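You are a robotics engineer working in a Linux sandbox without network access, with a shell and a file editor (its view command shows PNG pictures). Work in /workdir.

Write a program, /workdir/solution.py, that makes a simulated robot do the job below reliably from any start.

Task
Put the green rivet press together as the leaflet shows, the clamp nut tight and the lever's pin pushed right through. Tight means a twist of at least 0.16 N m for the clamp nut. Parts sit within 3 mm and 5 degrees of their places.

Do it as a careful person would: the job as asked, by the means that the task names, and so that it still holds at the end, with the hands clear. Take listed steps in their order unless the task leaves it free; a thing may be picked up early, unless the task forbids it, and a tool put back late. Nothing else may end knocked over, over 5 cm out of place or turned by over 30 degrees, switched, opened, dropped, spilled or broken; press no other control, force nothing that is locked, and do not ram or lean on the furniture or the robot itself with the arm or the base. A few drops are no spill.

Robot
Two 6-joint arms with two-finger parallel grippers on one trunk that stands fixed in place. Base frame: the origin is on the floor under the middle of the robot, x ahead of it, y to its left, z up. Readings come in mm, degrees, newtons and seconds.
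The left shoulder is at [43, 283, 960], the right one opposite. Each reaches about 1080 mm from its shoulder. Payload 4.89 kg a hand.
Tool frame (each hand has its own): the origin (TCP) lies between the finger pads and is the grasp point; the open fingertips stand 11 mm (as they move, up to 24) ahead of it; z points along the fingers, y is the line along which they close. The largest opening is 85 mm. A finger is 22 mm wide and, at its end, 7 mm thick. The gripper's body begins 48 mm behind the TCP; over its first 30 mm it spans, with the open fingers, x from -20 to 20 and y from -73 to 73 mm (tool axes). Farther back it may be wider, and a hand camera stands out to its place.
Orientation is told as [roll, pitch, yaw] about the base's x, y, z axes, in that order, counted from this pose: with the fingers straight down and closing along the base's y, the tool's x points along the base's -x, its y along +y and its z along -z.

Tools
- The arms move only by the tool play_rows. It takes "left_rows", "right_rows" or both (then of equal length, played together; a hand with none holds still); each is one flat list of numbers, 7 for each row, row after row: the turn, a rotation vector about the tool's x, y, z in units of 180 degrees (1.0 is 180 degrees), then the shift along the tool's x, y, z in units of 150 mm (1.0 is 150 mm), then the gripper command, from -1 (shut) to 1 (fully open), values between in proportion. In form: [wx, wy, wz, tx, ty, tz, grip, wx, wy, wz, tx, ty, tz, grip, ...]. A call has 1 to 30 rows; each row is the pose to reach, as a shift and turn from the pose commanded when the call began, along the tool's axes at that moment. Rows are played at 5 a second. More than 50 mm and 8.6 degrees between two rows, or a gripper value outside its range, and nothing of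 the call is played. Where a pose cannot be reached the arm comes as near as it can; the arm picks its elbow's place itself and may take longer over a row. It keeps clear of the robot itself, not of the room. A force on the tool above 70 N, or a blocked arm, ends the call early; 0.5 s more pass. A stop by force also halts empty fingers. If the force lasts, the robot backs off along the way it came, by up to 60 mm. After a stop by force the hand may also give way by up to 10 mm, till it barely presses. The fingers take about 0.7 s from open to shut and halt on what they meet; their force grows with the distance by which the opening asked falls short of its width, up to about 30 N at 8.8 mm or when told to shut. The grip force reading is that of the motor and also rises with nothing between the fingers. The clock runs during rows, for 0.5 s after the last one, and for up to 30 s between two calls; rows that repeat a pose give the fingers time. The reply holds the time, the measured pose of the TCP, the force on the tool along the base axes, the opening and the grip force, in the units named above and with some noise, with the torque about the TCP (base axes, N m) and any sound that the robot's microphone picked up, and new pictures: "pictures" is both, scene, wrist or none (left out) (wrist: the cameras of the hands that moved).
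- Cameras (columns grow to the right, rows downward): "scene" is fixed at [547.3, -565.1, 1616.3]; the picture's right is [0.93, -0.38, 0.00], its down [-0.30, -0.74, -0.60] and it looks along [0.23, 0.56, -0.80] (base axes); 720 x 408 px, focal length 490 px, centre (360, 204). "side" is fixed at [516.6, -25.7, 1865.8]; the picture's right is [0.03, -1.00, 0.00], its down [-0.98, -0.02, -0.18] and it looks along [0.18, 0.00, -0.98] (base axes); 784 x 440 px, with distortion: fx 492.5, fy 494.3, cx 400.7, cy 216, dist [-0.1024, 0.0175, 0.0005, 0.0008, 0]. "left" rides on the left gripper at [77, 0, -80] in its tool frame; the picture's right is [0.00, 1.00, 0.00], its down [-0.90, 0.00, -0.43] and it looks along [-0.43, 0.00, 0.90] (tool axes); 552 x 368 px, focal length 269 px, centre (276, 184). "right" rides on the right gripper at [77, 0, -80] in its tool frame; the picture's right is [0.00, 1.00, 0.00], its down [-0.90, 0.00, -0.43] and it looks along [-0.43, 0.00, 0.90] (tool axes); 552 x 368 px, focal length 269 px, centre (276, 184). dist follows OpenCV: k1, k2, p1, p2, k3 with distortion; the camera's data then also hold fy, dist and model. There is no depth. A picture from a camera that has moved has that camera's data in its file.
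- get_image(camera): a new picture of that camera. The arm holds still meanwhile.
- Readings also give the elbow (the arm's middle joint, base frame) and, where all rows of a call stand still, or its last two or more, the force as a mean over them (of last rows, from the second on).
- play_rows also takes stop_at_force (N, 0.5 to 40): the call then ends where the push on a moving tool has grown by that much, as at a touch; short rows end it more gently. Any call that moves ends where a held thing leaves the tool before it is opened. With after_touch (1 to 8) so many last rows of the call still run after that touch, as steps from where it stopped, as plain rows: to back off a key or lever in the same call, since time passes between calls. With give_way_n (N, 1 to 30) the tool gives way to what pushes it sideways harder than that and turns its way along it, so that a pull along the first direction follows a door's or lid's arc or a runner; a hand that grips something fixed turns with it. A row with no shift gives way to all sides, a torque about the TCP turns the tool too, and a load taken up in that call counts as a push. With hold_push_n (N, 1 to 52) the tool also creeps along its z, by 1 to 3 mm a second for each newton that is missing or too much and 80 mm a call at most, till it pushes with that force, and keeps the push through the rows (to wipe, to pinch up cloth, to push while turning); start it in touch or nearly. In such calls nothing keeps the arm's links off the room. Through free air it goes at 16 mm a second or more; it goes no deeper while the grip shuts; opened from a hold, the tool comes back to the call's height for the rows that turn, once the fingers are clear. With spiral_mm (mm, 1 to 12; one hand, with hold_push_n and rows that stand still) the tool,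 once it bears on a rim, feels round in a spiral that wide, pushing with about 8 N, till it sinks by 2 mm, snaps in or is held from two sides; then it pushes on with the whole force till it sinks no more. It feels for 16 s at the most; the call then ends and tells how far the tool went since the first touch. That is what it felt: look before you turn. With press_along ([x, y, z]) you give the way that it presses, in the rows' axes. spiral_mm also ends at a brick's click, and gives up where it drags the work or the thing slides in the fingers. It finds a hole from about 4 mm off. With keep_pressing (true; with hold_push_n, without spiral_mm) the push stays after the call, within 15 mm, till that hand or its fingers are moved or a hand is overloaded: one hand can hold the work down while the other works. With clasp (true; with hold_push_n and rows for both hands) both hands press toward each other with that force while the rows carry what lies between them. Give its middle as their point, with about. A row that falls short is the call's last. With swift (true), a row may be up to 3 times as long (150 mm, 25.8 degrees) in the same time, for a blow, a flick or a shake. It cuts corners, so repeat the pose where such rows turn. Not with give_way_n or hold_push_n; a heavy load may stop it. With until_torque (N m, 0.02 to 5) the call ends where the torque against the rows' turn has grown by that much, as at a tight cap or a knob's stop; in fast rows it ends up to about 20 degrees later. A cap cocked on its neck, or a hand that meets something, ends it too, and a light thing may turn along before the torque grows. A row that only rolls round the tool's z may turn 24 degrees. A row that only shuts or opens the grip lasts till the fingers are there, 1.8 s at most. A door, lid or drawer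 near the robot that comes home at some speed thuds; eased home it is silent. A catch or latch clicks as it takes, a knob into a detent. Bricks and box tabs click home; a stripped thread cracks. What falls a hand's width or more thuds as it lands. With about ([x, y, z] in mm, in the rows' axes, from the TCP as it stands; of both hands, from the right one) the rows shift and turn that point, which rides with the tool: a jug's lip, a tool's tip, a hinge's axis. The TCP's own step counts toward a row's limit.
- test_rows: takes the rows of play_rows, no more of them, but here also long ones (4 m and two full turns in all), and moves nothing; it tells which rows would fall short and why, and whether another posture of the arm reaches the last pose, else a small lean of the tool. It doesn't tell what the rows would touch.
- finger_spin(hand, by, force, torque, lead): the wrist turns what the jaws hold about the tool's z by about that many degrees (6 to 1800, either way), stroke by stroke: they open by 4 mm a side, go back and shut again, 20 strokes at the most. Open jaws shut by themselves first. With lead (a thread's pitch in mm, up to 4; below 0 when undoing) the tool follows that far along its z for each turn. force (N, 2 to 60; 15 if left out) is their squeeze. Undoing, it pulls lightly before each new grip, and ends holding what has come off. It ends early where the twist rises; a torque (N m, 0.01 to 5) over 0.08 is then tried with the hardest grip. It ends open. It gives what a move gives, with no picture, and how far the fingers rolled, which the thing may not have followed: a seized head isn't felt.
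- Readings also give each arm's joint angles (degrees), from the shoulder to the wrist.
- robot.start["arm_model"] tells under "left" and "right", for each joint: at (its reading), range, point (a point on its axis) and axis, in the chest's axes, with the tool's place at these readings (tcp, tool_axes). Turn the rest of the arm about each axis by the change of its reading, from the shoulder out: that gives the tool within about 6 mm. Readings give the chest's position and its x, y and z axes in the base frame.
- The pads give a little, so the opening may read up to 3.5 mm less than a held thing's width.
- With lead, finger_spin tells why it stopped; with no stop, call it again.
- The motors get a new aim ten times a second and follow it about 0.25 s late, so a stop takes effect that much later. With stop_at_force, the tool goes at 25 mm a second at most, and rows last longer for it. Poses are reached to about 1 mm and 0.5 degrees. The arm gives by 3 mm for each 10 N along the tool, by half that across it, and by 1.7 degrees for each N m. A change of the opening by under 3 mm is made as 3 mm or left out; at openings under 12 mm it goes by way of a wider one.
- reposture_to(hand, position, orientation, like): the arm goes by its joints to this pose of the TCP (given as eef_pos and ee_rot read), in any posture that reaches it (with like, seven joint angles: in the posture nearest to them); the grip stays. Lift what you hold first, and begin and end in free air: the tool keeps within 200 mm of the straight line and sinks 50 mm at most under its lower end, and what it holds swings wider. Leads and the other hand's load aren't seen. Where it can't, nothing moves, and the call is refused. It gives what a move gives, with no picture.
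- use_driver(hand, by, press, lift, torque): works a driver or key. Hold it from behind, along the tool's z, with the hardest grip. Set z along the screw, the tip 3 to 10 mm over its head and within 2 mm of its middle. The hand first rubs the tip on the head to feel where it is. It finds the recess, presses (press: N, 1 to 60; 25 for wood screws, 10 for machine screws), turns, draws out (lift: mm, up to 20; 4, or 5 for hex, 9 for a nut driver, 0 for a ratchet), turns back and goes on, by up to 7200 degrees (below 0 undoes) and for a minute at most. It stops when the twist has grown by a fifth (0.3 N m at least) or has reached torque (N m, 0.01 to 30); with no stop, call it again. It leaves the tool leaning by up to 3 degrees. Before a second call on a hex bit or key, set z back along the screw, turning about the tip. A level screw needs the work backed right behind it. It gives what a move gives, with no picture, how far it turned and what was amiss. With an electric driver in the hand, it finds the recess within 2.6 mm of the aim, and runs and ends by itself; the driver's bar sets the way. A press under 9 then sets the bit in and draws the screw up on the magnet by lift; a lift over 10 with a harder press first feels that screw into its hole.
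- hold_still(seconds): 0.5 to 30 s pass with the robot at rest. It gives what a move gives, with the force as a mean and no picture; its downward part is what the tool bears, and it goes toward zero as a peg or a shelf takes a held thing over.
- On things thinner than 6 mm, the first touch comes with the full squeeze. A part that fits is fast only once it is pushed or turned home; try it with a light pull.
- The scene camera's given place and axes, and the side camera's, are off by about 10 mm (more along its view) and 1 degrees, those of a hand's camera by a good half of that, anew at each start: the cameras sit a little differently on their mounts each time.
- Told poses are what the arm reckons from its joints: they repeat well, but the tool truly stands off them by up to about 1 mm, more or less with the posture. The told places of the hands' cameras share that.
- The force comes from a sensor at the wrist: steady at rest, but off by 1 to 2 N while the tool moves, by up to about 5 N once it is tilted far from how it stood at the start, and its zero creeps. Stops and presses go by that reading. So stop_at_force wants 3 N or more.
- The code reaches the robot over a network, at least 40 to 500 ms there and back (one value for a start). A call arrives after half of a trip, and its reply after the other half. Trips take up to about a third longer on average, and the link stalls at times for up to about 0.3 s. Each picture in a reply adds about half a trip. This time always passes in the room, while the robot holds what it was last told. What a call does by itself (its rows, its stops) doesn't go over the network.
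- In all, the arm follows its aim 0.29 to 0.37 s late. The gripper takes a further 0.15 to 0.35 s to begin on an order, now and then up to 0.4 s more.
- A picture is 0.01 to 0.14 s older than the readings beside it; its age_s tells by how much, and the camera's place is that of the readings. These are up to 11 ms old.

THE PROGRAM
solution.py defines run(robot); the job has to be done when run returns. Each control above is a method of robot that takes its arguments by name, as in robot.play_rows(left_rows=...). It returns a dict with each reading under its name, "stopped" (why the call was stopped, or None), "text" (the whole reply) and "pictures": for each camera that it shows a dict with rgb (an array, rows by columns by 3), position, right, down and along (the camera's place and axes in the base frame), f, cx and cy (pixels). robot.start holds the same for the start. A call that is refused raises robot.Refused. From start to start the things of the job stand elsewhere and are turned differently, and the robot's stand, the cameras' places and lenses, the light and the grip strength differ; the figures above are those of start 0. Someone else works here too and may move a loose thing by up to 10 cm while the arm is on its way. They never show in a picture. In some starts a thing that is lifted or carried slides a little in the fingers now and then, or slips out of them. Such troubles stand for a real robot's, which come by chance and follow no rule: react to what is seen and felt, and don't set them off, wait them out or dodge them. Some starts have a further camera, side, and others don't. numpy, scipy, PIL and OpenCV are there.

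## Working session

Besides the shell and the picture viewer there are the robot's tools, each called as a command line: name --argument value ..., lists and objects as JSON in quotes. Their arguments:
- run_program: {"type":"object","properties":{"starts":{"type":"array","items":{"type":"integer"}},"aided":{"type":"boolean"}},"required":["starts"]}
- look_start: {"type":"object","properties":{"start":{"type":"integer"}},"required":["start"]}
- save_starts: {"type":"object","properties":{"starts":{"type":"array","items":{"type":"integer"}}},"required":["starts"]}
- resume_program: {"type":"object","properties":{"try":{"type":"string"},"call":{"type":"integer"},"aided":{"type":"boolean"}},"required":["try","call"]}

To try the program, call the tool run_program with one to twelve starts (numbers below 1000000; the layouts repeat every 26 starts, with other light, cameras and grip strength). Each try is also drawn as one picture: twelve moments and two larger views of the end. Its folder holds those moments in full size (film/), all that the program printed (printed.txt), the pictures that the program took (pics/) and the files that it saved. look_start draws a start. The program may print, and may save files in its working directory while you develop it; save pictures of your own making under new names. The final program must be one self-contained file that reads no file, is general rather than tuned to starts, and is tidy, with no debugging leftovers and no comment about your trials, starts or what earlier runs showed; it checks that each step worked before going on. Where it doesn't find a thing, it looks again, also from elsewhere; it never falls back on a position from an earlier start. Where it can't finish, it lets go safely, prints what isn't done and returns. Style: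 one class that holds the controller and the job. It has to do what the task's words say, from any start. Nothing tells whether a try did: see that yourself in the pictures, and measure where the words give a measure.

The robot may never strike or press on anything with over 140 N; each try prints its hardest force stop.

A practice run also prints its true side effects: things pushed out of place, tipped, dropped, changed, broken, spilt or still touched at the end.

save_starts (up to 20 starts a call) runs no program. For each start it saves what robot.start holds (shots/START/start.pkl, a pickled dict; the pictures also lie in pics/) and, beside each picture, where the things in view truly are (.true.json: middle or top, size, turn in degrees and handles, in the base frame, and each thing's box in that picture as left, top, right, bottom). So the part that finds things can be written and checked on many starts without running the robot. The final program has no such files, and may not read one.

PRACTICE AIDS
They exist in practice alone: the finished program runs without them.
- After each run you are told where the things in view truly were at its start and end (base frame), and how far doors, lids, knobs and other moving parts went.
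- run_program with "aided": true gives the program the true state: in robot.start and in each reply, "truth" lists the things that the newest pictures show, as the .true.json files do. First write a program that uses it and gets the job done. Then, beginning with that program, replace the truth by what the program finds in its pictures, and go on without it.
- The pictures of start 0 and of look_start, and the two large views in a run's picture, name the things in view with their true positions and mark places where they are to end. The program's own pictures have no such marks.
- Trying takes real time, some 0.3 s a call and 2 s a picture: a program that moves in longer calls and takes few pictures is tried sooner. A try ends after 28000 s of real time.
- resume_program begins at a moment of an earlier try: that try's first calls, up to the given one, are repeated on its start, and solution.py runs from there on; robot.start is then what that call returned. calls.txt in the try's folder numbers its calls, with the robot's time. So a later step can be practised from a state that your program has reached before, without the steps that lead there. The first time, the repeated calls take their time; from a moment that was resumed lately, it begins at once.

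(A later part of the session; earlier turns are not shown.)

```bash
cd /workdir; wc -l src/*; cat src/1_shapes.py
```

```text
  432 src/1_shapes.py
  131 src/2_motion.py
  135 src/3_planning.py
  372 src/4_vision.py
  398 src/5_job.py
 1468 total
"""Puts the green rivet press together with a two-armed robot.

Lengths are in mm, angles in degrees, forces in N. A pose is a 4x4 matrix.
The things are found by fitting their known shapes to the hand cameras' pictures.
"""
from contextlib import suppress
from functools import lru_cache
from itertools import product, takewhile
from types import SimpleNamespace

import cv2
import numpy as np
from scipy.spatial import ConvexHull, cKDTree
from scipy.spatial.transform import Rotation


# ---------------------------------------------------------------- poses

def shift(*offset):
    pose = np.eye(4)
    pose[:3, 3] = np.ravel(offset)
    return pose


def spin(vector):
    """The rotation about a vector by its length in degrees."""
    pose = np.eye(4)
    pose[:3, :3] = cv2.Rodrigues(np.radians(np.array(vector, float)))[0]
    return pose


def turn(axis, angle):
    return spin(np.eye(3)['xyz'.index(axis)] * angle)


def spin_of(pose):
    return np.degrees(Rotation.from_matrix(pose[:3, :3]).as_rotvec())


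def about(point, rotation):
    return shift(point) @ rotation @ shift(-np.asarray(point, float))


def apply(pose, points):
    return np.asarray(points, float) @ pose[:3, :3].T + pose[:3, 3]


def invert(pose):
    return np.linalg.inv(pose)


def length(vectors):
    return np.linalg.norm(vectors, axis=-1)


def unit(vectors):
    return vectors / (length(vectors)[..., None] + 1e-12)


def bearing(vector):
    return np.degrees(np.arctan2(vector[1], vector[0]))


def wrap(angle):
    return (angle + 180) % 360 - 180


def swing(start, end):
    """The rotation vector of the shortest turn from one direction to another."""
    axis = np.cross(start, end)
    return unit(axis) * np.degrees(np.arctan2(length(axis), np.dot(start, end)))


def nudge(twist):
    return shift(twist[:3]) @ spin(twist[3:])


def flat_poses(places):
    """Poses for rows of x, y and yaw."""
    poses = np.tile(np.eye(4), (len(places), 1, 1))
    poses[:, :3, :3] = Rotation.from_euler('z', places[:, 2:], degrees=True).as_matrix()
    poses[:, :2, 3] = places[:, :2]
    return poses


def attitude(yaw, lean=0):
    """The tool with its camera at the back and its fingers leaning from straight down toward the yaw."""
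    return turn('z', yaw) @ turn('y', 180 - lean)


# ---------------------------------------------------------------- shapes

def polygon(radius, sides):
    angles = 2 * np.pi * np.arange(sides) / sides
    return radius * np.column_stack([np.cos(angles), np.sin(angles)])


def prism(colour, outline, low, high, edges='lsh', at=np.eye(4), radius=None, bore=None):
    """A convex solid, drawn out along z. Of its edges the low, side or high ones show in a picture."""
    outline = np.array(outline, float)
    outline = outline[ConvexHull(outline).vertices]
    normals = unit(np.roll(outline, -1, 0) - outline)[:, ::-1] * [1, -1]
    walls = np.column_stack([normals, np.zeros(len(normals)), -(normals * outline).sum(1)])
    planes = np.vstack([walls, [0, 0, -1, low], [0, 0, 1, -high]])
    corners = [np.column_stack([outline, np.full(len(outline), z)]) for z in (low, high)]
    return SimpleNamespace(colour=colour, planes=planes @ invert(at), normals=normals, edges=edges, at=at,
                           corners=[apply(at, c) for c in corners], outline=outline, low=low, high=high,
                           radius=radius, bore=bore)


def box(colour, xs, ys, zs, **more):
    return prism(colour, [(x, y) for x in xs for y in ys], *zs, **more)


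def rod(colour, radius, low, high, **more):
    return prism(colour, polygon(radius, 16), low, high, radius=radius, **more)


def stroke(start, end, step):
    """Points along a line, each with the line's direction."""
    count = max(2, int(length(end - start) / step))
    share = (np.arange(count)[:, None] + 1) / (count + 1)
    return np.hstack([start + share * (end - start), np.tile(unit(end - start), (count, 1))])


def circle(at, radius, step):
    around = np.pad(polygon(1, max(12, int(2 * np.pi * radius / step))), ((0, 0), (0, 1)))
    return np.hstack([apply(at, radius * around), np.cross([0, 0, 1], around) @ at[:3, :3].T])


def surface(solid, step):
    """Points spread over a solid's faces, each with the face's normal."""
    def spread(low, high):
        return np.linspace(low, high, 2 * int(np.ceil((high - low) / step)) + 1)[1::2]

    found = []
    for start, end, normal in zip(solid.outline, np.roll(solid.outline, -1, 0), solid.normals):
        found += [(*(start + unit(end - start) * far), z, *normal, 0)
                  for far in spread(0, length(end - start)) for z in spread(solid.low, solid.high)]
    for x in spread(solid.outline[:, 0].min(), solid.outline[:, 0].max()):
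        for y in spread(solid.outline[:, 1].min(), solid.outline[:, 1].max()):
            if (((x, y) - solid.outline) * solid.normals).sum(1).max() < 0 and np.hypot(x, y) >= (solid.bore or 0):
                found += [(x, y, solid.low, 0, 0, -1), (x, y, solid.high, 0, 0, 1)]
    found = np.array(found)
    return np.hstack([apply(solid.at, found[:, :3]), found[:, 3:] @ solid.at[:3, :3].T])


def shape(solids, holes=(), step=2.0, ribbed=False):
    """Gathers solids, the most eye-catching first, into a shape with points on its edges and surface.

    Of a ribbed shape only the silhouette is to be trusted."""
    edges = [circle(at, radius, step) for at, radius in holes]
    for solid in solids:
        for side, z, corners in zip('lh', (solid.low, solid.high), solid.corners):
            if side in solid.edges and solid.radius:
                edges.append(circle(solid.at @ shift(0, 0, z), solid.radius, step))
            elif side in solid.edges:
                edges += [stroke(a, b, step) for a, b in zip(corners, np.roll(corners, 1, 0))]
            if side in solid.edges and solid.bore:
                edges.append(circle(solid.at @ shift(0, 0, z), solid.bore, step))
        if 's' in solid.edges and not solid.radius:
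            edges += [stroke(a, b, step) for a, b in zip(*solid.corners)]
    skins = [surface(solid, 1.5 * step) for solid in solids]
    skin = np.vstack(skins)
    colours = np.concatenate([np.full(len(points), COLOURS.index(solid.colour))
                              for solid, points in zip(solids, skins)])
    outside = distance(solids, skin[:, :3] + 0.5 * skin[:, 3:]) > 0
    corners = np.vstack([c for solid in solids for c in solid.corners])
    first = solids[0]
    wider = first.outline + (3 + 2 * step) * unit(first.normals + np.roll(first.normals, 1, 0))
    wider = np.column_stack([wider, np.full(len(wider), first.high)])
    halo = np.vstack([stroke(a, b, 4 * step) for a, b in zip(wider, np.roll(wider, 1, 0))])
    halo = np.hstack([apply(first.at, halo[:, :3]), np.cross([0, 0, 1], halo[:, 3:]) @ first.at[:3, :3].T])
    middle = (corners.min(0) + corners.max(0)) / 2
    return SimpleNamespace(solids=solids, edges=edges, skin=skin[outside], colours=colours[outside], step=step,
                           corners=corners, halo=halo, middle=middle, ribbed=ribbed,
                           span=length(corners - middle).max(),
                           cloud=np.vstack([skin[outside, :3], corners] + [e[::2, :3] for e in edges]))


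def distance(solids, points):
    """How far each point lies outside the solids, never too much; below zero inside."""
    return np.min([(solid.planes[:, :3] @ points.T + solid.planes[:, 3:]).max(0) for solid in solids], axis=0)


def screened(solids, points, eye, grow):
    """Tells of each point whether one of the solids stands between it and the eye."""
    hidden = np.zeros(len(points), bool)
    for solid in solids:
        near = solid.planes[:, :3] @ points.T + solid.planes[:, 3:] - grow
        far = solid.planes[:, :3] @ eye[:, None] + solid.planes[:, 3:] - grow
        crossing = near / (near - far + 1e-12)
        enters = np.where(near > far, crossing, 0).max(0)
        leaves = np.where(near > far, 1, crossing).min(0)
        hidden |= np.maximum(enters, 0) < np.minimum(leaves, 1)
    return hidden


def outline_of(form, eye):
    """Points and directions on a shape's edges and round sides as seen from the eye, and their edges' numbers."""
    edges = list(form.edges)
    for solid in form.solids:
        if solid.radius and 's' in solid.edges:
            local = apply(invert(solid.at), eye)
            opening = np.arccos(min(1, solid.radius / (length(local[:2]) + 1e-9)))
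            for angle in np.arctan2(local[1], local[0]) + np.array([opening, -opening]):
                x, y = solid.radius * np.cos(angle), solid.radius * np.sin(angle)
                edges.append(stroke(*apply(solid.at, [(x, y, solid.low), (x, y, solid.high)]), form.step))
    if form.ribbed:
        edges = [edge[~screened(form.solids, 2 * edge[:, :3] - eye, eye, -0.25)] for edge in edges]
    numbers = np.repeat(np.arange(len(edges)), [len(edge) for edge in edges])
    edges = np.vstack(edges)
    return edges[:, :3], edges[:, 3:], numbers


COLOURS = ('bench', 'wood', 'green', 'brass', 'blue', 'red', 'black', 'steel', 'paper')
ALONG_X = turn('y', 90)
ALONG_Y = turn('x', -90)
FORK = 12.75

SHAPES = {
    'base': shape(
        [box('green', (-50, 140), (-50, 50), (-20, 0)),
         rod('steel', 12.5, 0, 87, edges='s'), rod('steel', 10.5, 87, 89, edges=''),
         rod('steel', 4, 89, 109, edges='h'), rod('steel', 4, 0, 78, edges='s', at=shift(-30, 0, 0))],
        [(shift(100, 0, 0), 6.25)], step=3),
    'block': shape(
        [box('wood', (-25, 85), (-22, 22), (-50, 0))], [(shift(60, 0, 0), 8)], step=3),
    'cradle': shape(
        [box('wood', (-55, 55), (-14, 14), (0, 8))]
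        + [box('wood', (x - 7, x + 7), ys, (8, 16)) for x in (-48, 48) for ys in ((-14, -6.4), (6.4, 14))]),
    'leaflet': shape(
        [box('paper', (0, 297), (-210, 210), (-2, 0), edges='h', at=turn('y', -63)),
         prism('paper', [(3, 0), (135, -260), (193, 0)], -208, 208, edges='', at=ALONG_Y)], step=10),
    'die': shape(
        [rod('brass', 10.95, 14.1, 32.6), rod('brass', 9.5, 32.6, 34.3, edges='h'),
         rod('brass', 5.8, 1, 14.1, edges='ls'), rod('brass', 4.8, 0, 1, edges='')], step=1.5),
    'guard': shape(
        [rod('brass', 22, 0, 18, edges='sh', bore=18.3), rod('brass', 22, 0, 5, edges='l', bore=11.6)]),
    'collar': shape(
        [rod('black', 18.85, 0, 60.2, bore=12.9)]),
    'head': shape(
        [box('green', (-42, 120), (-21, 21), (0, 30)),
         box('green', (52, 74), (-FORK, -5.75), (30, 92.5), edges='sh'),
         box('green', (52, 74), (5.75, FORK), (30, 92.5), edges='sh')],
        [(shift(0, 0, 30), 12.9), (shift(-30, 0, 30), 4.6), (shift(100, 0, 32), 12)]
        + [(shift(63, y, 82) @ ALONG_Y, 4.5) for y in (-FORK, FORK)], step=2.5),
    'nut': shape(
        [rod('black', 20.5, 4, 16, bore=4.2), rod('black', 16, 0, 4, edges='l')]),
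    'spring': shape(
        [rod('blue', 10.65, 1.4, 29.2, bore=8.2), rod('blue', 8.5, 0, 30, edges='')], step=1.5, ribbed=True),
    'ram': shape(
        [rod('steel', 13.9, 82.1, 93.1), rod('steel', 13, 93.1, 94.2, edges='h'), rod('steel', 6.9, 12, 82.1, edges='s'),
         rod('brass', 5.4, 0.8, 8, edges='ls'), rod('steel', 6, 8, 12, edges=''), rod('brass', 4.6, 0, 1, edges='')]),
    'lever': shape(
        [rod('red', 11.85, 126, 210, edges='ls', at=ALONG_X), rod('red', 9, 210, 215.5, edges='h', at=ALONG_X),
         box('steel', (-10.1, 129), (-4.9, 4.9), (-8.7, 8.7))],
        [(shift(0, y, 0) @ ALONG_Y, 4.6) for y in (-4.9, 4.9)], step=2.5),
    'pin': shape(
        [prism('brass', polygon(9.15, 6), -25.8, 0), rod('steel', 4, 0, 28, edges='s'),
         rod('steel', 3.1, 28, 31.5, edges='h')], step=1.2),
}


def fingertip(gap):
    """How far the fingertips stand ahead of the grasp point."""
    return np.sqrt(57 ** 2 - (gap / 2 - 5.2) ** 2) - 32.1


@lru_cache(maxsize=None)
def hand_solids(gap):
    """The hand in its tool frame: two pads first, then fingers, links, body and camera."""
    inner, tip = gap / 2, fingertip(gap)
    outlines = [
        (11, [(inner, tip), (inner + 7.5, tip), (inner + 7.5, tip - 38), (inner, tip - 38)]),
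        (11, [(inner + 7, tip - 2), (inner + 14, tip - 5), (inner + 16, tip - 38), (inner + 7, tip - 38)]),
        (15, [(inner + 2, tip - 38), (inner + 33, tip - 38), (max(70, inner + 33), -62), (50, -92), (12, -92)]),
        (20, [(inner + 2, tip - 40), (inner + 14, tip - 40), (inner + 14, tip - 52), (30, -80), (8, -80), (8, -52)])]
    sideways = ALONG_X @ turn('z', 90)
    fingers = [prism('black', np.array(outline) * (side, 1), -width, width, at=sideways)
               for width, outline in outlines for side in (1, -1)]
    return fingers + [box('black', (-20, 20), (-42, 42), (-80, -48)),
                      prism('black', polygon(45, 12), -200, -78),
                      box('black', (30, 100), (-22, 22), (-118, -74))]


@lru_cache(maxsize=None)
def hand_corners(gap):
    return np.vstack([corners for solid in hand_solids(gap) for corners in solid.corners])


@lru_cache(maxsize=None)
def hand_cloud(gap):
    return np.vstack([hand_corners(gap)] + [surface(solid, 12)[:, :3] for solid in hand_solids(gap)])


# ---------------------------------------------------------------- pictures

def ramp(values, low, high):
    return np.clip((values - low) / (high - low), 0, 1)


def colour_maps(rgb, bench):
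    """For each of COLOURS, how much each pixel looks like it, judged against the bench's colour."""
    red, green, blue = cv2.split(np.log((cv2.GaussianBlur(rgb, (0, 0), 0.9) + 8) / (bench + 8)))
    vivid = np.clip(0.35 + 2.2 * np.log((bench[0] + 8) / (bench[2] + 8)), 0.7, 1.25)
    warm, cool, light = (red - green) / vivid, (blue - green) / vivid, (red + green + blue) / 3
    maps = {'blue': ramp(cool, 0.28, 0.48) * ramp(-warm, 0.2, 0.35), 'red': ramp(warm, 0.3, 0.55)}
    maps['green'] = ramp(-warm - 0.4 * np.maximum(cool, 0), 0.08, 0.22) * (1 - maps['blue'])
    maps['brass'] = ramp(-cool - 0.15 * np.maximum(-light, 0), 0.25, 0.55) * (1 - maps['red'])
    plain = 1 - np.max(list(maps.values()), axis=0)
    grey = ramp(cool - warm, 0.09, 0.22)
    maps['black'] = plain * np.maximum(grey * ramp(-light, 0.05, 0.3), ramp(-light, 0.8, 1.2))
    maps['steel'] = maps['paper'] = plain * grey * ramp(light, -0.25, 0)
    maps['bench'] = plain * (1 - grey) * ramp(light, -1.0, -0.6)
    slope = np.hypot(cv2.Sobel(light, cv2.CV_32F, 1, 0), cv2.Sobel(light, cv2.CV_32F, 0, 1))
    maps['wood'] = plain * ramp(slope, 0.1, 0.5)
    return np.array([maps[colour] for colour in COLOURS], np.float16)


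def nearest_edges(image, pixels, normals, reach):
    """Along each normal, the way to the most telling edge within reach, and that edge's strength."""
    if not len(pixels):
        return np.zeros((2, 0))
    way = np.arange(-reach - 1.5, reach + 1.51, 0.25)
    profile = 0
    for aside in (-0.8, 0, 0.8):
        spots = (pixels + aside * normals[:, ::-1] * [1, -1])[:, None] + normals[:, None] * way[:, None]
        profile = profile + cv2.remap(image, spots.astype(np.float32), None, cv2.INTER_CUBIC,
                                      borderMode=cv2.BORDER_REPLICATE) / 3
    slope, way = length(profile[:, 4:] - profile[:, :-4]), way[3:-3]
    before, peak, after = slope[:, :-2], slope[:, 1:-1], slope[:, 2:]
    worth = peak * ((peak >= before) & (peak > after)) * np.exp(-0.8 * (way / reach) ** 2)
    best = np.arange(len(pixels)), worth.argmax(1)
    bend = np.minimum(before[best] - 2 * peak[best] + after[best], -1e-6)
    found = worth[best] > 0
    return found * (way[best[1]] + 0.125 * (before[best] - after[best]) / bend), found * peak[best]


def robust_step(jacobian, found, slack, strain, reach, most=np.inf):
    """The change that best lays the edges on those found, outliers aside, and the share that then fits.

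    As the errors along an edge go together, a picture counts for no more than the most points."""
    misses = np.concatenate([edges.misses for edges in found])
    weights = np.concatenate([edges.weights for edges in found])
    say = np.concatenate([edges.weights / max(1, edges.weights.sum() / most) for edges in found])
    stiffness, scale, step = np.power(slack, -2.0), max(0.4, reach / 4), np.zeros(len(slack))
    for _ in range(8):
        trust = say / (scale ** 2 + (misses - jacobian @ step) ** 2) / 3
        step = np.linalg.solve(jacobian.T @ (jacobian * trust[:, None]) + np.diag(stiffness),
                               jacobian.T @ (trust * misses) - stiffness * strain)
    hits = np.minimum(2 * weights, 1) * (abs(misses - jacobian @ step) < 0.8)
    shares = np.concatenate([edges.shares for edges in found])
    return step, hits @ shares / (shares.sum() + found[0].wanted)


def leverage(found, frame):
    """How matched edge points move across their edges as they are shifted and turned in a frame."""
    pull = found.pull @ frame[:3, :3]
    return np.hstack([pull, np.radians(np.cross(apply(invert(frame), found.points), pull))])


def camera_pose(shot):
    pose = shift(shot['position'])
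    pose[:3, :3] = Rotation.from_matrix(np.transpose([shot['right'], shot['down'], shot['along']])).as_matrix()
    return pose


# ---------------------------------------------------------------- the job

def seat(parent, pose, depth, way=(0, 0, -1)):
    """A part's place on its parent, the way that it goes in there, and how far before it may first touch."""
    return SimpleNamespace(parent=parent, pose=pose, depth=depth, way=np.array(way, float))


def grip(point, width, across=None, cost=0, lean=10, facing=(0, 0, 0)):
    """Where the pads close on a part, and along which of its axes; with none, across its round side.

    The hand does best to lean that much and to face that way along the part, as it then sees its leading end."""
    return SimpleNamespace(point=point, width=width, across=across, cost=cost, lean=lean, facing=facing)


def rest(roll=0, pitch=0, height=0):
    """The attitude in which a part may rest, and how high over the bench."""
    return turn('y', pitch) @ turn('x', roll), height


SEATS = {
    'die': seat('base', shift(100, 0, -14), 14),
    'guard': seat('base', shift(100, 0, 0), 20),
    'collar': seat('base', shift(0, 0, 0), 109),
    'head': seat('base', shift(0, 0, 60), 49),
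    'nut': seat('base', shift(0, 0, 98.5), 10.5),
    'spring': seat('head', shift(100, 0, 30), 2),
    'ram': seat('head', shift(100, 0, -22), 82),
    'lever': seat('head', shift(63, 0, 82) @ turn('y', -2), 19.5),
    'pin': seat('head', shift(63, -FORK, 82) @ ALONG_Y, 32, way=(0, 1, 0)),
}
GRIPS = {
    'die': [grip((0, 0, 28), 22)],
    'guard': [grip((0, 0, 11), 44)],
    'collar': [grip((0, 0, 51), 38)],
    'head': [grip((28, 0, 19), 42, 1), grip((63, 0, 78), 25.5, 1, cost=3), grip((63, 0, 78), 22, 0, cost=3)],
    'nut': [grip((0, 0, 11), 41)],
    'spring': [grip((0, 0, 22), 22)],
    'ram': [grip((0, 0, 88), 28)],
    'lever': [grip((x, 0, 1), 10, 1, abs(x - 100) / 15, 15, (-1, 0, 0)) for x in (108, 93, 75)]
    + [grip((x, 0, 0), 23.4, 1, x / 30, 20, (-1, 0, 0)) for x in (142, 165)],
    'pin': [grip((0, 0, -14), 18, lean=15, facing=(0, 0, 1)), grip((0, 0, 15), 8, cost=1),
            grip((0, 0, 3), 58, 2, cost=2)],
}
RESTS = {name: [rest()] for name in SEATS}
RESTS.update(die=[rest(height=36)], lever=[rest(pitch=-1.1), rest(pitch=3.2, height=0.3)], pin=[rest(90)])
FALLS = {
    'die': [rest(), rest(90), rest(180)],
    'guard': [rest(90), rest(180)],
    'collar': [rest(90)],
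    'head': [rest(90), rest(-90)],
    'nut': [rest(90), rest(180)],
    'spring': [rest(90)],
    'ram': [rest(84.75), rest(180)],
    'lever': [rest(90, -2.7)],
    'pin': [rest()],
}
ROUND = ('die', 'guard', 'collar', 'nut', 'spring', 'ram', 'pin')
HANDS = ('left', 'right')
WIDE = 85
LONGEST_STRETCH = 812
PICTURE_WORTH = 30
EDGE_WORTH = 14
PITCH = 1.25
TIGHT = 0.2
```

```bash
cd /workdir; cat src/2_motion.py
```

```text
class RivetPress:
    """The controller and the job. A step that goes wrong raises RuntimeError and is then tried afresh."""

    def __init__(self, robot):
        start = robot.start
        self.robot, self.reply = robot, start
        self.troubles = RuntimeError, ValueError, robot.Refused
        self.shoulder = {hand: np.add(start['chest position'], start['arm_model'][hand]['point'][0])
                         for hand in HANDS}
        self.aim = {hand: self.tool(hand) for hand in HANDS}
        self.opening = dict.fromkeys(HANDS, WIDE)
        self.held = {}
        self.mount = {hand: invert(self.tool(hand)) @ camera_pose(start['pictures'][hand]) for hand in HANDS}
        self.mount_error = {hand: np.eye(4) for hand in HANDS}
        self.bench_colour = {}
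        self.bench = None
        self.views = []
        self.where = {}
        self.last_seen = {}
        self.handled = set()
        self.done = set()

    # ------------------------------------------------------------ moving

    def tool(self, hand):
        roll, pitch, yaw = self.reply[hand + '_ee_rot']
        return shift(self.reply[hand + '_eef_pos']) @ turn('z', yaw) @ turn('y', pitch) @ turn('x', roll) @ attitude(0)

    def gap(self, hand):
        return self.reply[hand + '_finger_gap']

    def posture(self, hand, pose):
        """How far the arm is stretched and its wrist rolled at a pose, and where its wrist joints then are."""
        wrist = apply(pose, (0, 0, -242))
        arm, side = wrist - self.shoulder[hand], np.sign(self.shoulder[hand][1])
        heading = bearing(arm) + side * np.degrees(np.arcsin(134.3 / length(arm[:2])))
        ahead, aside = turn('z', heading)[:3, :2].T
        link = unit(np.cross(pose[:3, 2], aside))
        bend = arm - 100 * link
        roll = bearing([-pose[:3, 0] @ link, pose[:3, 1] @ link])
        return SimpleNamespace(stretch=np.hypot(bend @ ahead, bend[2]), roll=roll, yaw=heading - roll,
                               joints=wrist + [0 * link, -100 * link, 127 * side * aside - 100 * link])

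    def within_reach(self, hand, pose):
        """The pose, drawn toward the shoulder as far as the arm's length demands."""
        inward = unit((self.shoulder[hand] - pose[:3, 3]) * [1, 1, 0])
        return shift(1.1 * inward * max(0, self.posture(hand, pose).stretch - LONGEST_STRETCH)) @ pose

    def route(self, hand, start, end, pace=35, twirl=7):
        """Poses from one to another in even steps; the wrist turns the way that its joint allows."""
        ends = []
        for pose in (start, end):
            tilt, near = swing([0, 0, -1], pose[:3, 2]), self.posture(hand, pose).yaw
            yaw = bearing(-(spin(-tilt) @ pose)[:3, 0])
            ends.append(np.array([*pose[:3, 3], *tilt, near + wrap(yaw - near)]))
        change = ends[1] - ends[0]
        count = int(max(length(change[:3]) / pace, (length(change[3:6]) + abs(change[6])) / twirl)) + 1
        return [shift(at[:3]) @ spin(at[3:6]) @ attitude(at[6]) for at in np.linspace(*ends, count + 1)[1:]]

    def follow(self, hand, poses, **options):
        """Plays poses as rows and tells whether they ran to their end."""
        while poses:
            steps = [invert(self.aim[hand]) @ pose for pose in poses[:30]]
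            steps = list(takewhile(lambda step: length(spin_of(step)) < 160, steps))
            rows = [float(value) for step in steps
                    for value in (*spin_of(step) / 180, *step[:3, 3] / 150, 2 * self.opening[hand] / WIDE - 1)]
            self.reply = self.robot.play_rows(**{hand + '_rows': rows}, **options)
            strayed = self.reply['stopped'] or 'hold_push_n' in options
            self.aim[hand] = self.tool(hand) if strayed else poses[len(steps) - 1]
            if hand in self.held:
                self.where[self.held[hand].name] = self.tool(hand) @ invert(self.held[hand].grip)
            if self.reply['stopped']:
                return False
            poses = poses[len(steps):]
        return True

    def move(self, hand, goal, pace=35, twirl=7, **options):
        return self.follow(hand, self.route(hand, self.aim[hand], goal, pace, twirl) + [goal], **options)

    def move_by(self, hand, offset, **options):
        return self.move(hand, shift(offset) @ self.aim[hand], **options)

    def set_fingers(self, hand, opening):
        self.opening[hand] = min(opening, WIDE)
        self.follow(hand, [self.aim[hand]] * 3)

    def settle(self, hand, goal):
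        """Moves a short way through free air and makes up for any sag or drift."""
        for _ in range(3):
            self.move(hand, goal, pace=15)
            miss = invert(goal) @ self.tool(hand)
            if length(miss[:3, 3]) < 0.8 and length(spin_of(miss)) < 0.5:
                return
            self.aim[hand] = self.tool(hand)
        if length(miss[:3, 3]) > 3:
            raise RuntimeError(f'the {hand} hand does not get to where it should')

    def travel(self, hand, goal):
        """Goes to a pose over all that is in the way, no higher than needed."""
        start, cloud, ways = self.aim[hand], self.obstacles(hand), []
        gap = round(self.held[hand].width if hand in self.held else self.opening[hand])

        def room(poses):
            return min(self.clearance(hand, pose, gap, cloud, self.held.get(hand)) for pose in poses)

        for height in max(start[2, 3], goal[2, 3]) + np.arange(0, 260, 20):
            corners = [start] + [shift(0, 0, height - end[2, 3]) @ end for end in (start, goal)] + [goal]
            up, across, down = ([self.within_reach(hand, pose) for pose in self.route(hand, *leg, pace=25)]
                                for leg in zip(corners, corners[1:]))
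            ways.append((min(room(across), 15 * room(up[2:] + down), 18), up + across + down))
            if ways[-1][0] >= 18:
                break
        margin, poses = max(ways, key=lambda way: way[0])
        if margin < 1:
            raise RuntimeError(f'there is no free way for the {hand} hand')
        if not self.follow(hand, poses):
            raise RuntimeError(f'the {hand} hand was stopped on its way')
        self.settle(hand, goal)

    def park(self, hand):
        """Takes a hand out of the other's way; a loaded one stays over the bench."""
        spot = self.shoulder[hand] + [460, 0, 100]
        if hand in self.held:
            spot = self.bench.outline[:, 0].min() + 140, 0.85 * spot[1], self.bench.high + 200
        if length(self.aim[hand][:3, 3] - spot) > 10:
            self.travel(hand, shift(spot) @ attitude(0))

    def other(self, hand):
        return HANDS[1 - HANDS.index(hand)]
```

```bash
cd /workdir; cat src/3_planning.py
```

```text
    # ------------------------------------------------------------ planning

    def obstacles(self, hand=None, without=None):
        """Points on all that a hand has to keep clear of, each with an extra margin."""
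        skipped = (without, hand in self.held and self.held[hand].name)
        clouds = [(apply(pose, SHAPES[name].cloud), 12 if name == 'leaflet' else 0)
                  for name, pose in self.where.items() if name not in skipped]
        if hand:
            clouds.append((apply(self.aim[self.other(hand)], hand_cloud(round(self.gap(self.other(hand))))), 6))
        return np.vstack([np.pad(points, ((0, 0), (0, 1)), constant_values=margin) for points, margin in clouds])

    def clearance(self, hand, pose, gap, cloud, load=None):
        """How near the hand, its wrist and its load come to the bench or to a point of the cloud; 40 at most."""
        bodies = [(hand_solids(gap), hand_corners(gap), pose)]
        if load:
            bodies.append((SHAPES[load.name].solids, SHAPES[load.name].corners, pose @ invert(load.grip)))
        room = [40]
        for solids, corners, frame in bodies:
            points = apply(invert(frame), cloud[:, :3])
            near = ((points > corners.min(0) - 40) & (points < corners.max(0) + 40)).all(1)
            room.append((distance(solids, points[near]) - cloud[near, 3]).min(initial=40))
            room.append(3 * (apply(frame, corners)[:, 2].min() - self.bench.high) - 2 if self.bench else 40)
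        joints = self.posture(hand, pose).joints
        high = cloud[cloud[:, 2] > joints[:, 2].min() - 110]
        room.append((length(high[:, None, :3] - joints) - high[:, 3:]).min(initial=200) - 66)
        return min(room)

    def bother(self, hand, pose, way_out, gaps, cloud):
        """What speaks against gripping or letting go at a pose that is reached along a way; inf if it can't be."""
        postures = [self.posture(hand, shift(share * way_out) @ pose) for share in (0, 1)]
        stretch, roll = max(p.stretch for p in postures), max(abs(p.roll) for p in postures)
        if stretch > LONGEST_STRETCH - 6 or roll > 165:
            return np.inf
        room = self.clearance(hand, pose, gaps[0], cloud)
        for share in np.linspace(0, 1, 2 + int(length(way_out) / 25)):
            if room > 1.2:
                room = min(room, self.clearance(hand, shift(share * way_out) @ pose, gaps[1], cloud))
        if room <= 1.2:
            return np.inf
        return 6 / room + max(0, stretch - 770) / 20 + (roll / 160) ** 2 / 2 + 6 * abs(pose[2, 1])

    def grasps(self, name, pose):
        """The ways to take a thing that lies at a pose, the most natural first."""
        found = []
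        for spot in GRIPS[name]:
            centre, level = apply(pose, spot.point), pose
            standing = spot.across is None and abs(pose[2, 2]) > 0.9
            if spot.across is not None:
                across = pose[:3, spot.across]
                level = about(centre, spin(swing(across, across * [1, 1, 0]))) @ pose
                yaws = bearing(across) + np.array([90, -90]) if abs(across[2]) < 0.3 else []
            else:
                yaws = range(0, 360, 15) if standing else bearing(pose[:3, 2]) + np.array([0, 180])
            for yaw, lean, bite in product(yaws, (10, 15, 0, 20, 30, 40, 45, -10, -20, -30, -45), (7, 5.5, 4, 2.5)):
                ahead = bite if standing else bite - 8 * abs(np.sin(np.radians(lean)))
                tool = shift(centre) @ attitude(yaw, lean) @ shift(0, 0, ahead - fingertip(spot.width))
                averted = turn('z', yaw)[:3, 0] @ pose[:3, :3] @ spot.facing < -0.5
                cost = spot.cost + abs(lean - spot.lean) / 20 + (7 - bite) ** 2 / 10 + 3 * averted
                found.append(SimpleNamespace(name=name, width=spot.width, grip=invert(level) @ tool,
                                             reach=invert(pose) @ tool, cost=cost))
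        return sorted(found, key=lambda grasp: grasp.cost)

    def taking(self, hand, grasp, pose, cloud):
        """The bother of taking a thing by a grasp, and how far to open the fingers for it."""
        own = apply(invert(grasp.reach), SHAPES[grasp.name].cloud)
        width = round(grasp.width)
        options = [(np.inf, WIDE)]
        if distance(hand_solids(width)[4:], own).min() > 1.5:
            options = [(self.bother(hand, pose @ grasp.reach, np.array([0, 0, 55]), (width, width + play), cloud)
                        + 8 / play, width + play) for play in (18, 9)]
        return min(options)

    def best_goal(self, hand, grasp, goals, way_out, cloud, known):
        """Of the poses at which a thing may be set, the one that suits a grasp best, after its bother."""
        options, width, tools = [(np.inf, None)], round(grasp.width), goals @ grasp.grip
        downward = tools[:, 2, 2] < -0.57
        for goal, tool in zip(goals[downward], tools[downward]):
            key = (hand, width, *tool[:3].round(1).ravel())
            if key not in known:
                known[key] = self.bother(hand, tool, way_out, (width, width + 9), cloud)
            options.append((known[key], goal))
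        return min(options, key=lambda option: option[0])

    def plan(self, name, pose, hands, goals, way_out):
        """The best hand and grasp to take a thing from a pose to one of the goals, or None."""
        cloud, known, best = self.obstacles(without=name), {}, SimpleNamespace(cost=1000)
        for grasp, hand in product(self.grasps(name, pose), hands):
            if grasp.cost + 1 > best.cost or self.posture(hand, pose @ grasp.reach).stretch > LONGEST_STRETCH:
                continue
            setting, goal = self.best_goal(hand, grasp, goals, way_out, cloud, known)
            if grasp.cost + setting + 0.6 < best.cost:
                taking, opening = self.taking(hand, grasp, pose, cloud)
                if grasp.cost + setting + taking < best.cost:
                    best = SimpleNamespace(**{**vars(grasp), 'cost': grasp.cost + setting + taking},
                                           hand=hand, goal=goal, opening=opening)
        return best if best.cost < 1000 else None

    def places(self, name):
        """The poses in which a part sits right, and the way out from there to where it is lined up."""
        place, parent = SEATS[name], self.where[SEATS[name].parent]
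        poses = [parent @ place.pose @ turn('z', angle) for angle in range(0, 360, 15 if name in ROUND else 360)]
        return np.array(poses), -parent[:3, :3] @ place.way * (place.depth + 7)

    def free_spots(self, name, near):
        """Points on the bench with room all round for a thing and a hand, the nearest to a point first."""
        spots = np.mgrid[400:1200:30, -600:600:30, 1:2].reshape(3, -1).T
        spots = spots[distance([self.bench], spots * [1, 1, 0] + [0, 0, 300]) < -45 - SHAPES[name].span / 2, :2]
        room = cKDTree(self.obstacles(without=name)[:, :2]).query(spots)[0] - SHAPES[name].span
        order = np.argsort(length(spots - near[:2]) + 8 * np.maximum(0, 50 - room))
        chosen = []
        for spot in spots[order][room[order] > 15]:
            if all(length(spot - other) > 70 for other in chosen):
                chosen.append(spot)
        return chosen[:6]

    def on_bench(self, name, resting, spot, yaw):
        pose = turn('z', yaw) @ resting @ shift(-SHAPES[name].middle)
        return shift(*spot, self.bench.high - apply(pose, SHAPES[name].corners)[:, 2].min()) @ pose

    def relay(self, name, hands):
        """A plan to set a thing down elsewhere on the bench, from where one of the hands gets it to its place."""
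        goals, way_out = self.places(name)
        free = [hand for hand in HANDS if hand not in self.held]
        spots = self.free_spots(name, goals[0][:3, 3] * [0.8, 0.5, 0])
        for (resting, _), spot in product((RESTS[name][0], rest(90)) if name in ROUND else RESTS[name][:1], spots):
            upright = name in ROUND and resting[2, 2] > 0.9
            heading = bearing(goals[0][:3, 0]) if name not in ROUND else 90
            for yaw in [0] if upright else heading + np.array([0, 45, -45, 90, -90, 180]):
                stop = self.on_bench(name, resting, spot, yaw)
                stops = np.array([stop @ turn('z', angle) for angle in range(0, 360, 30 if name in ROUND else 360)])
                first = self.plan(name, self.where[name], free, stops, np.array([0, 0, 55]))
                if first and self.plan(name, first.goal, hands, goals, way_out):
                    return first
        raise RuntimeError(f'no hand can bring the {name} to its place')
```

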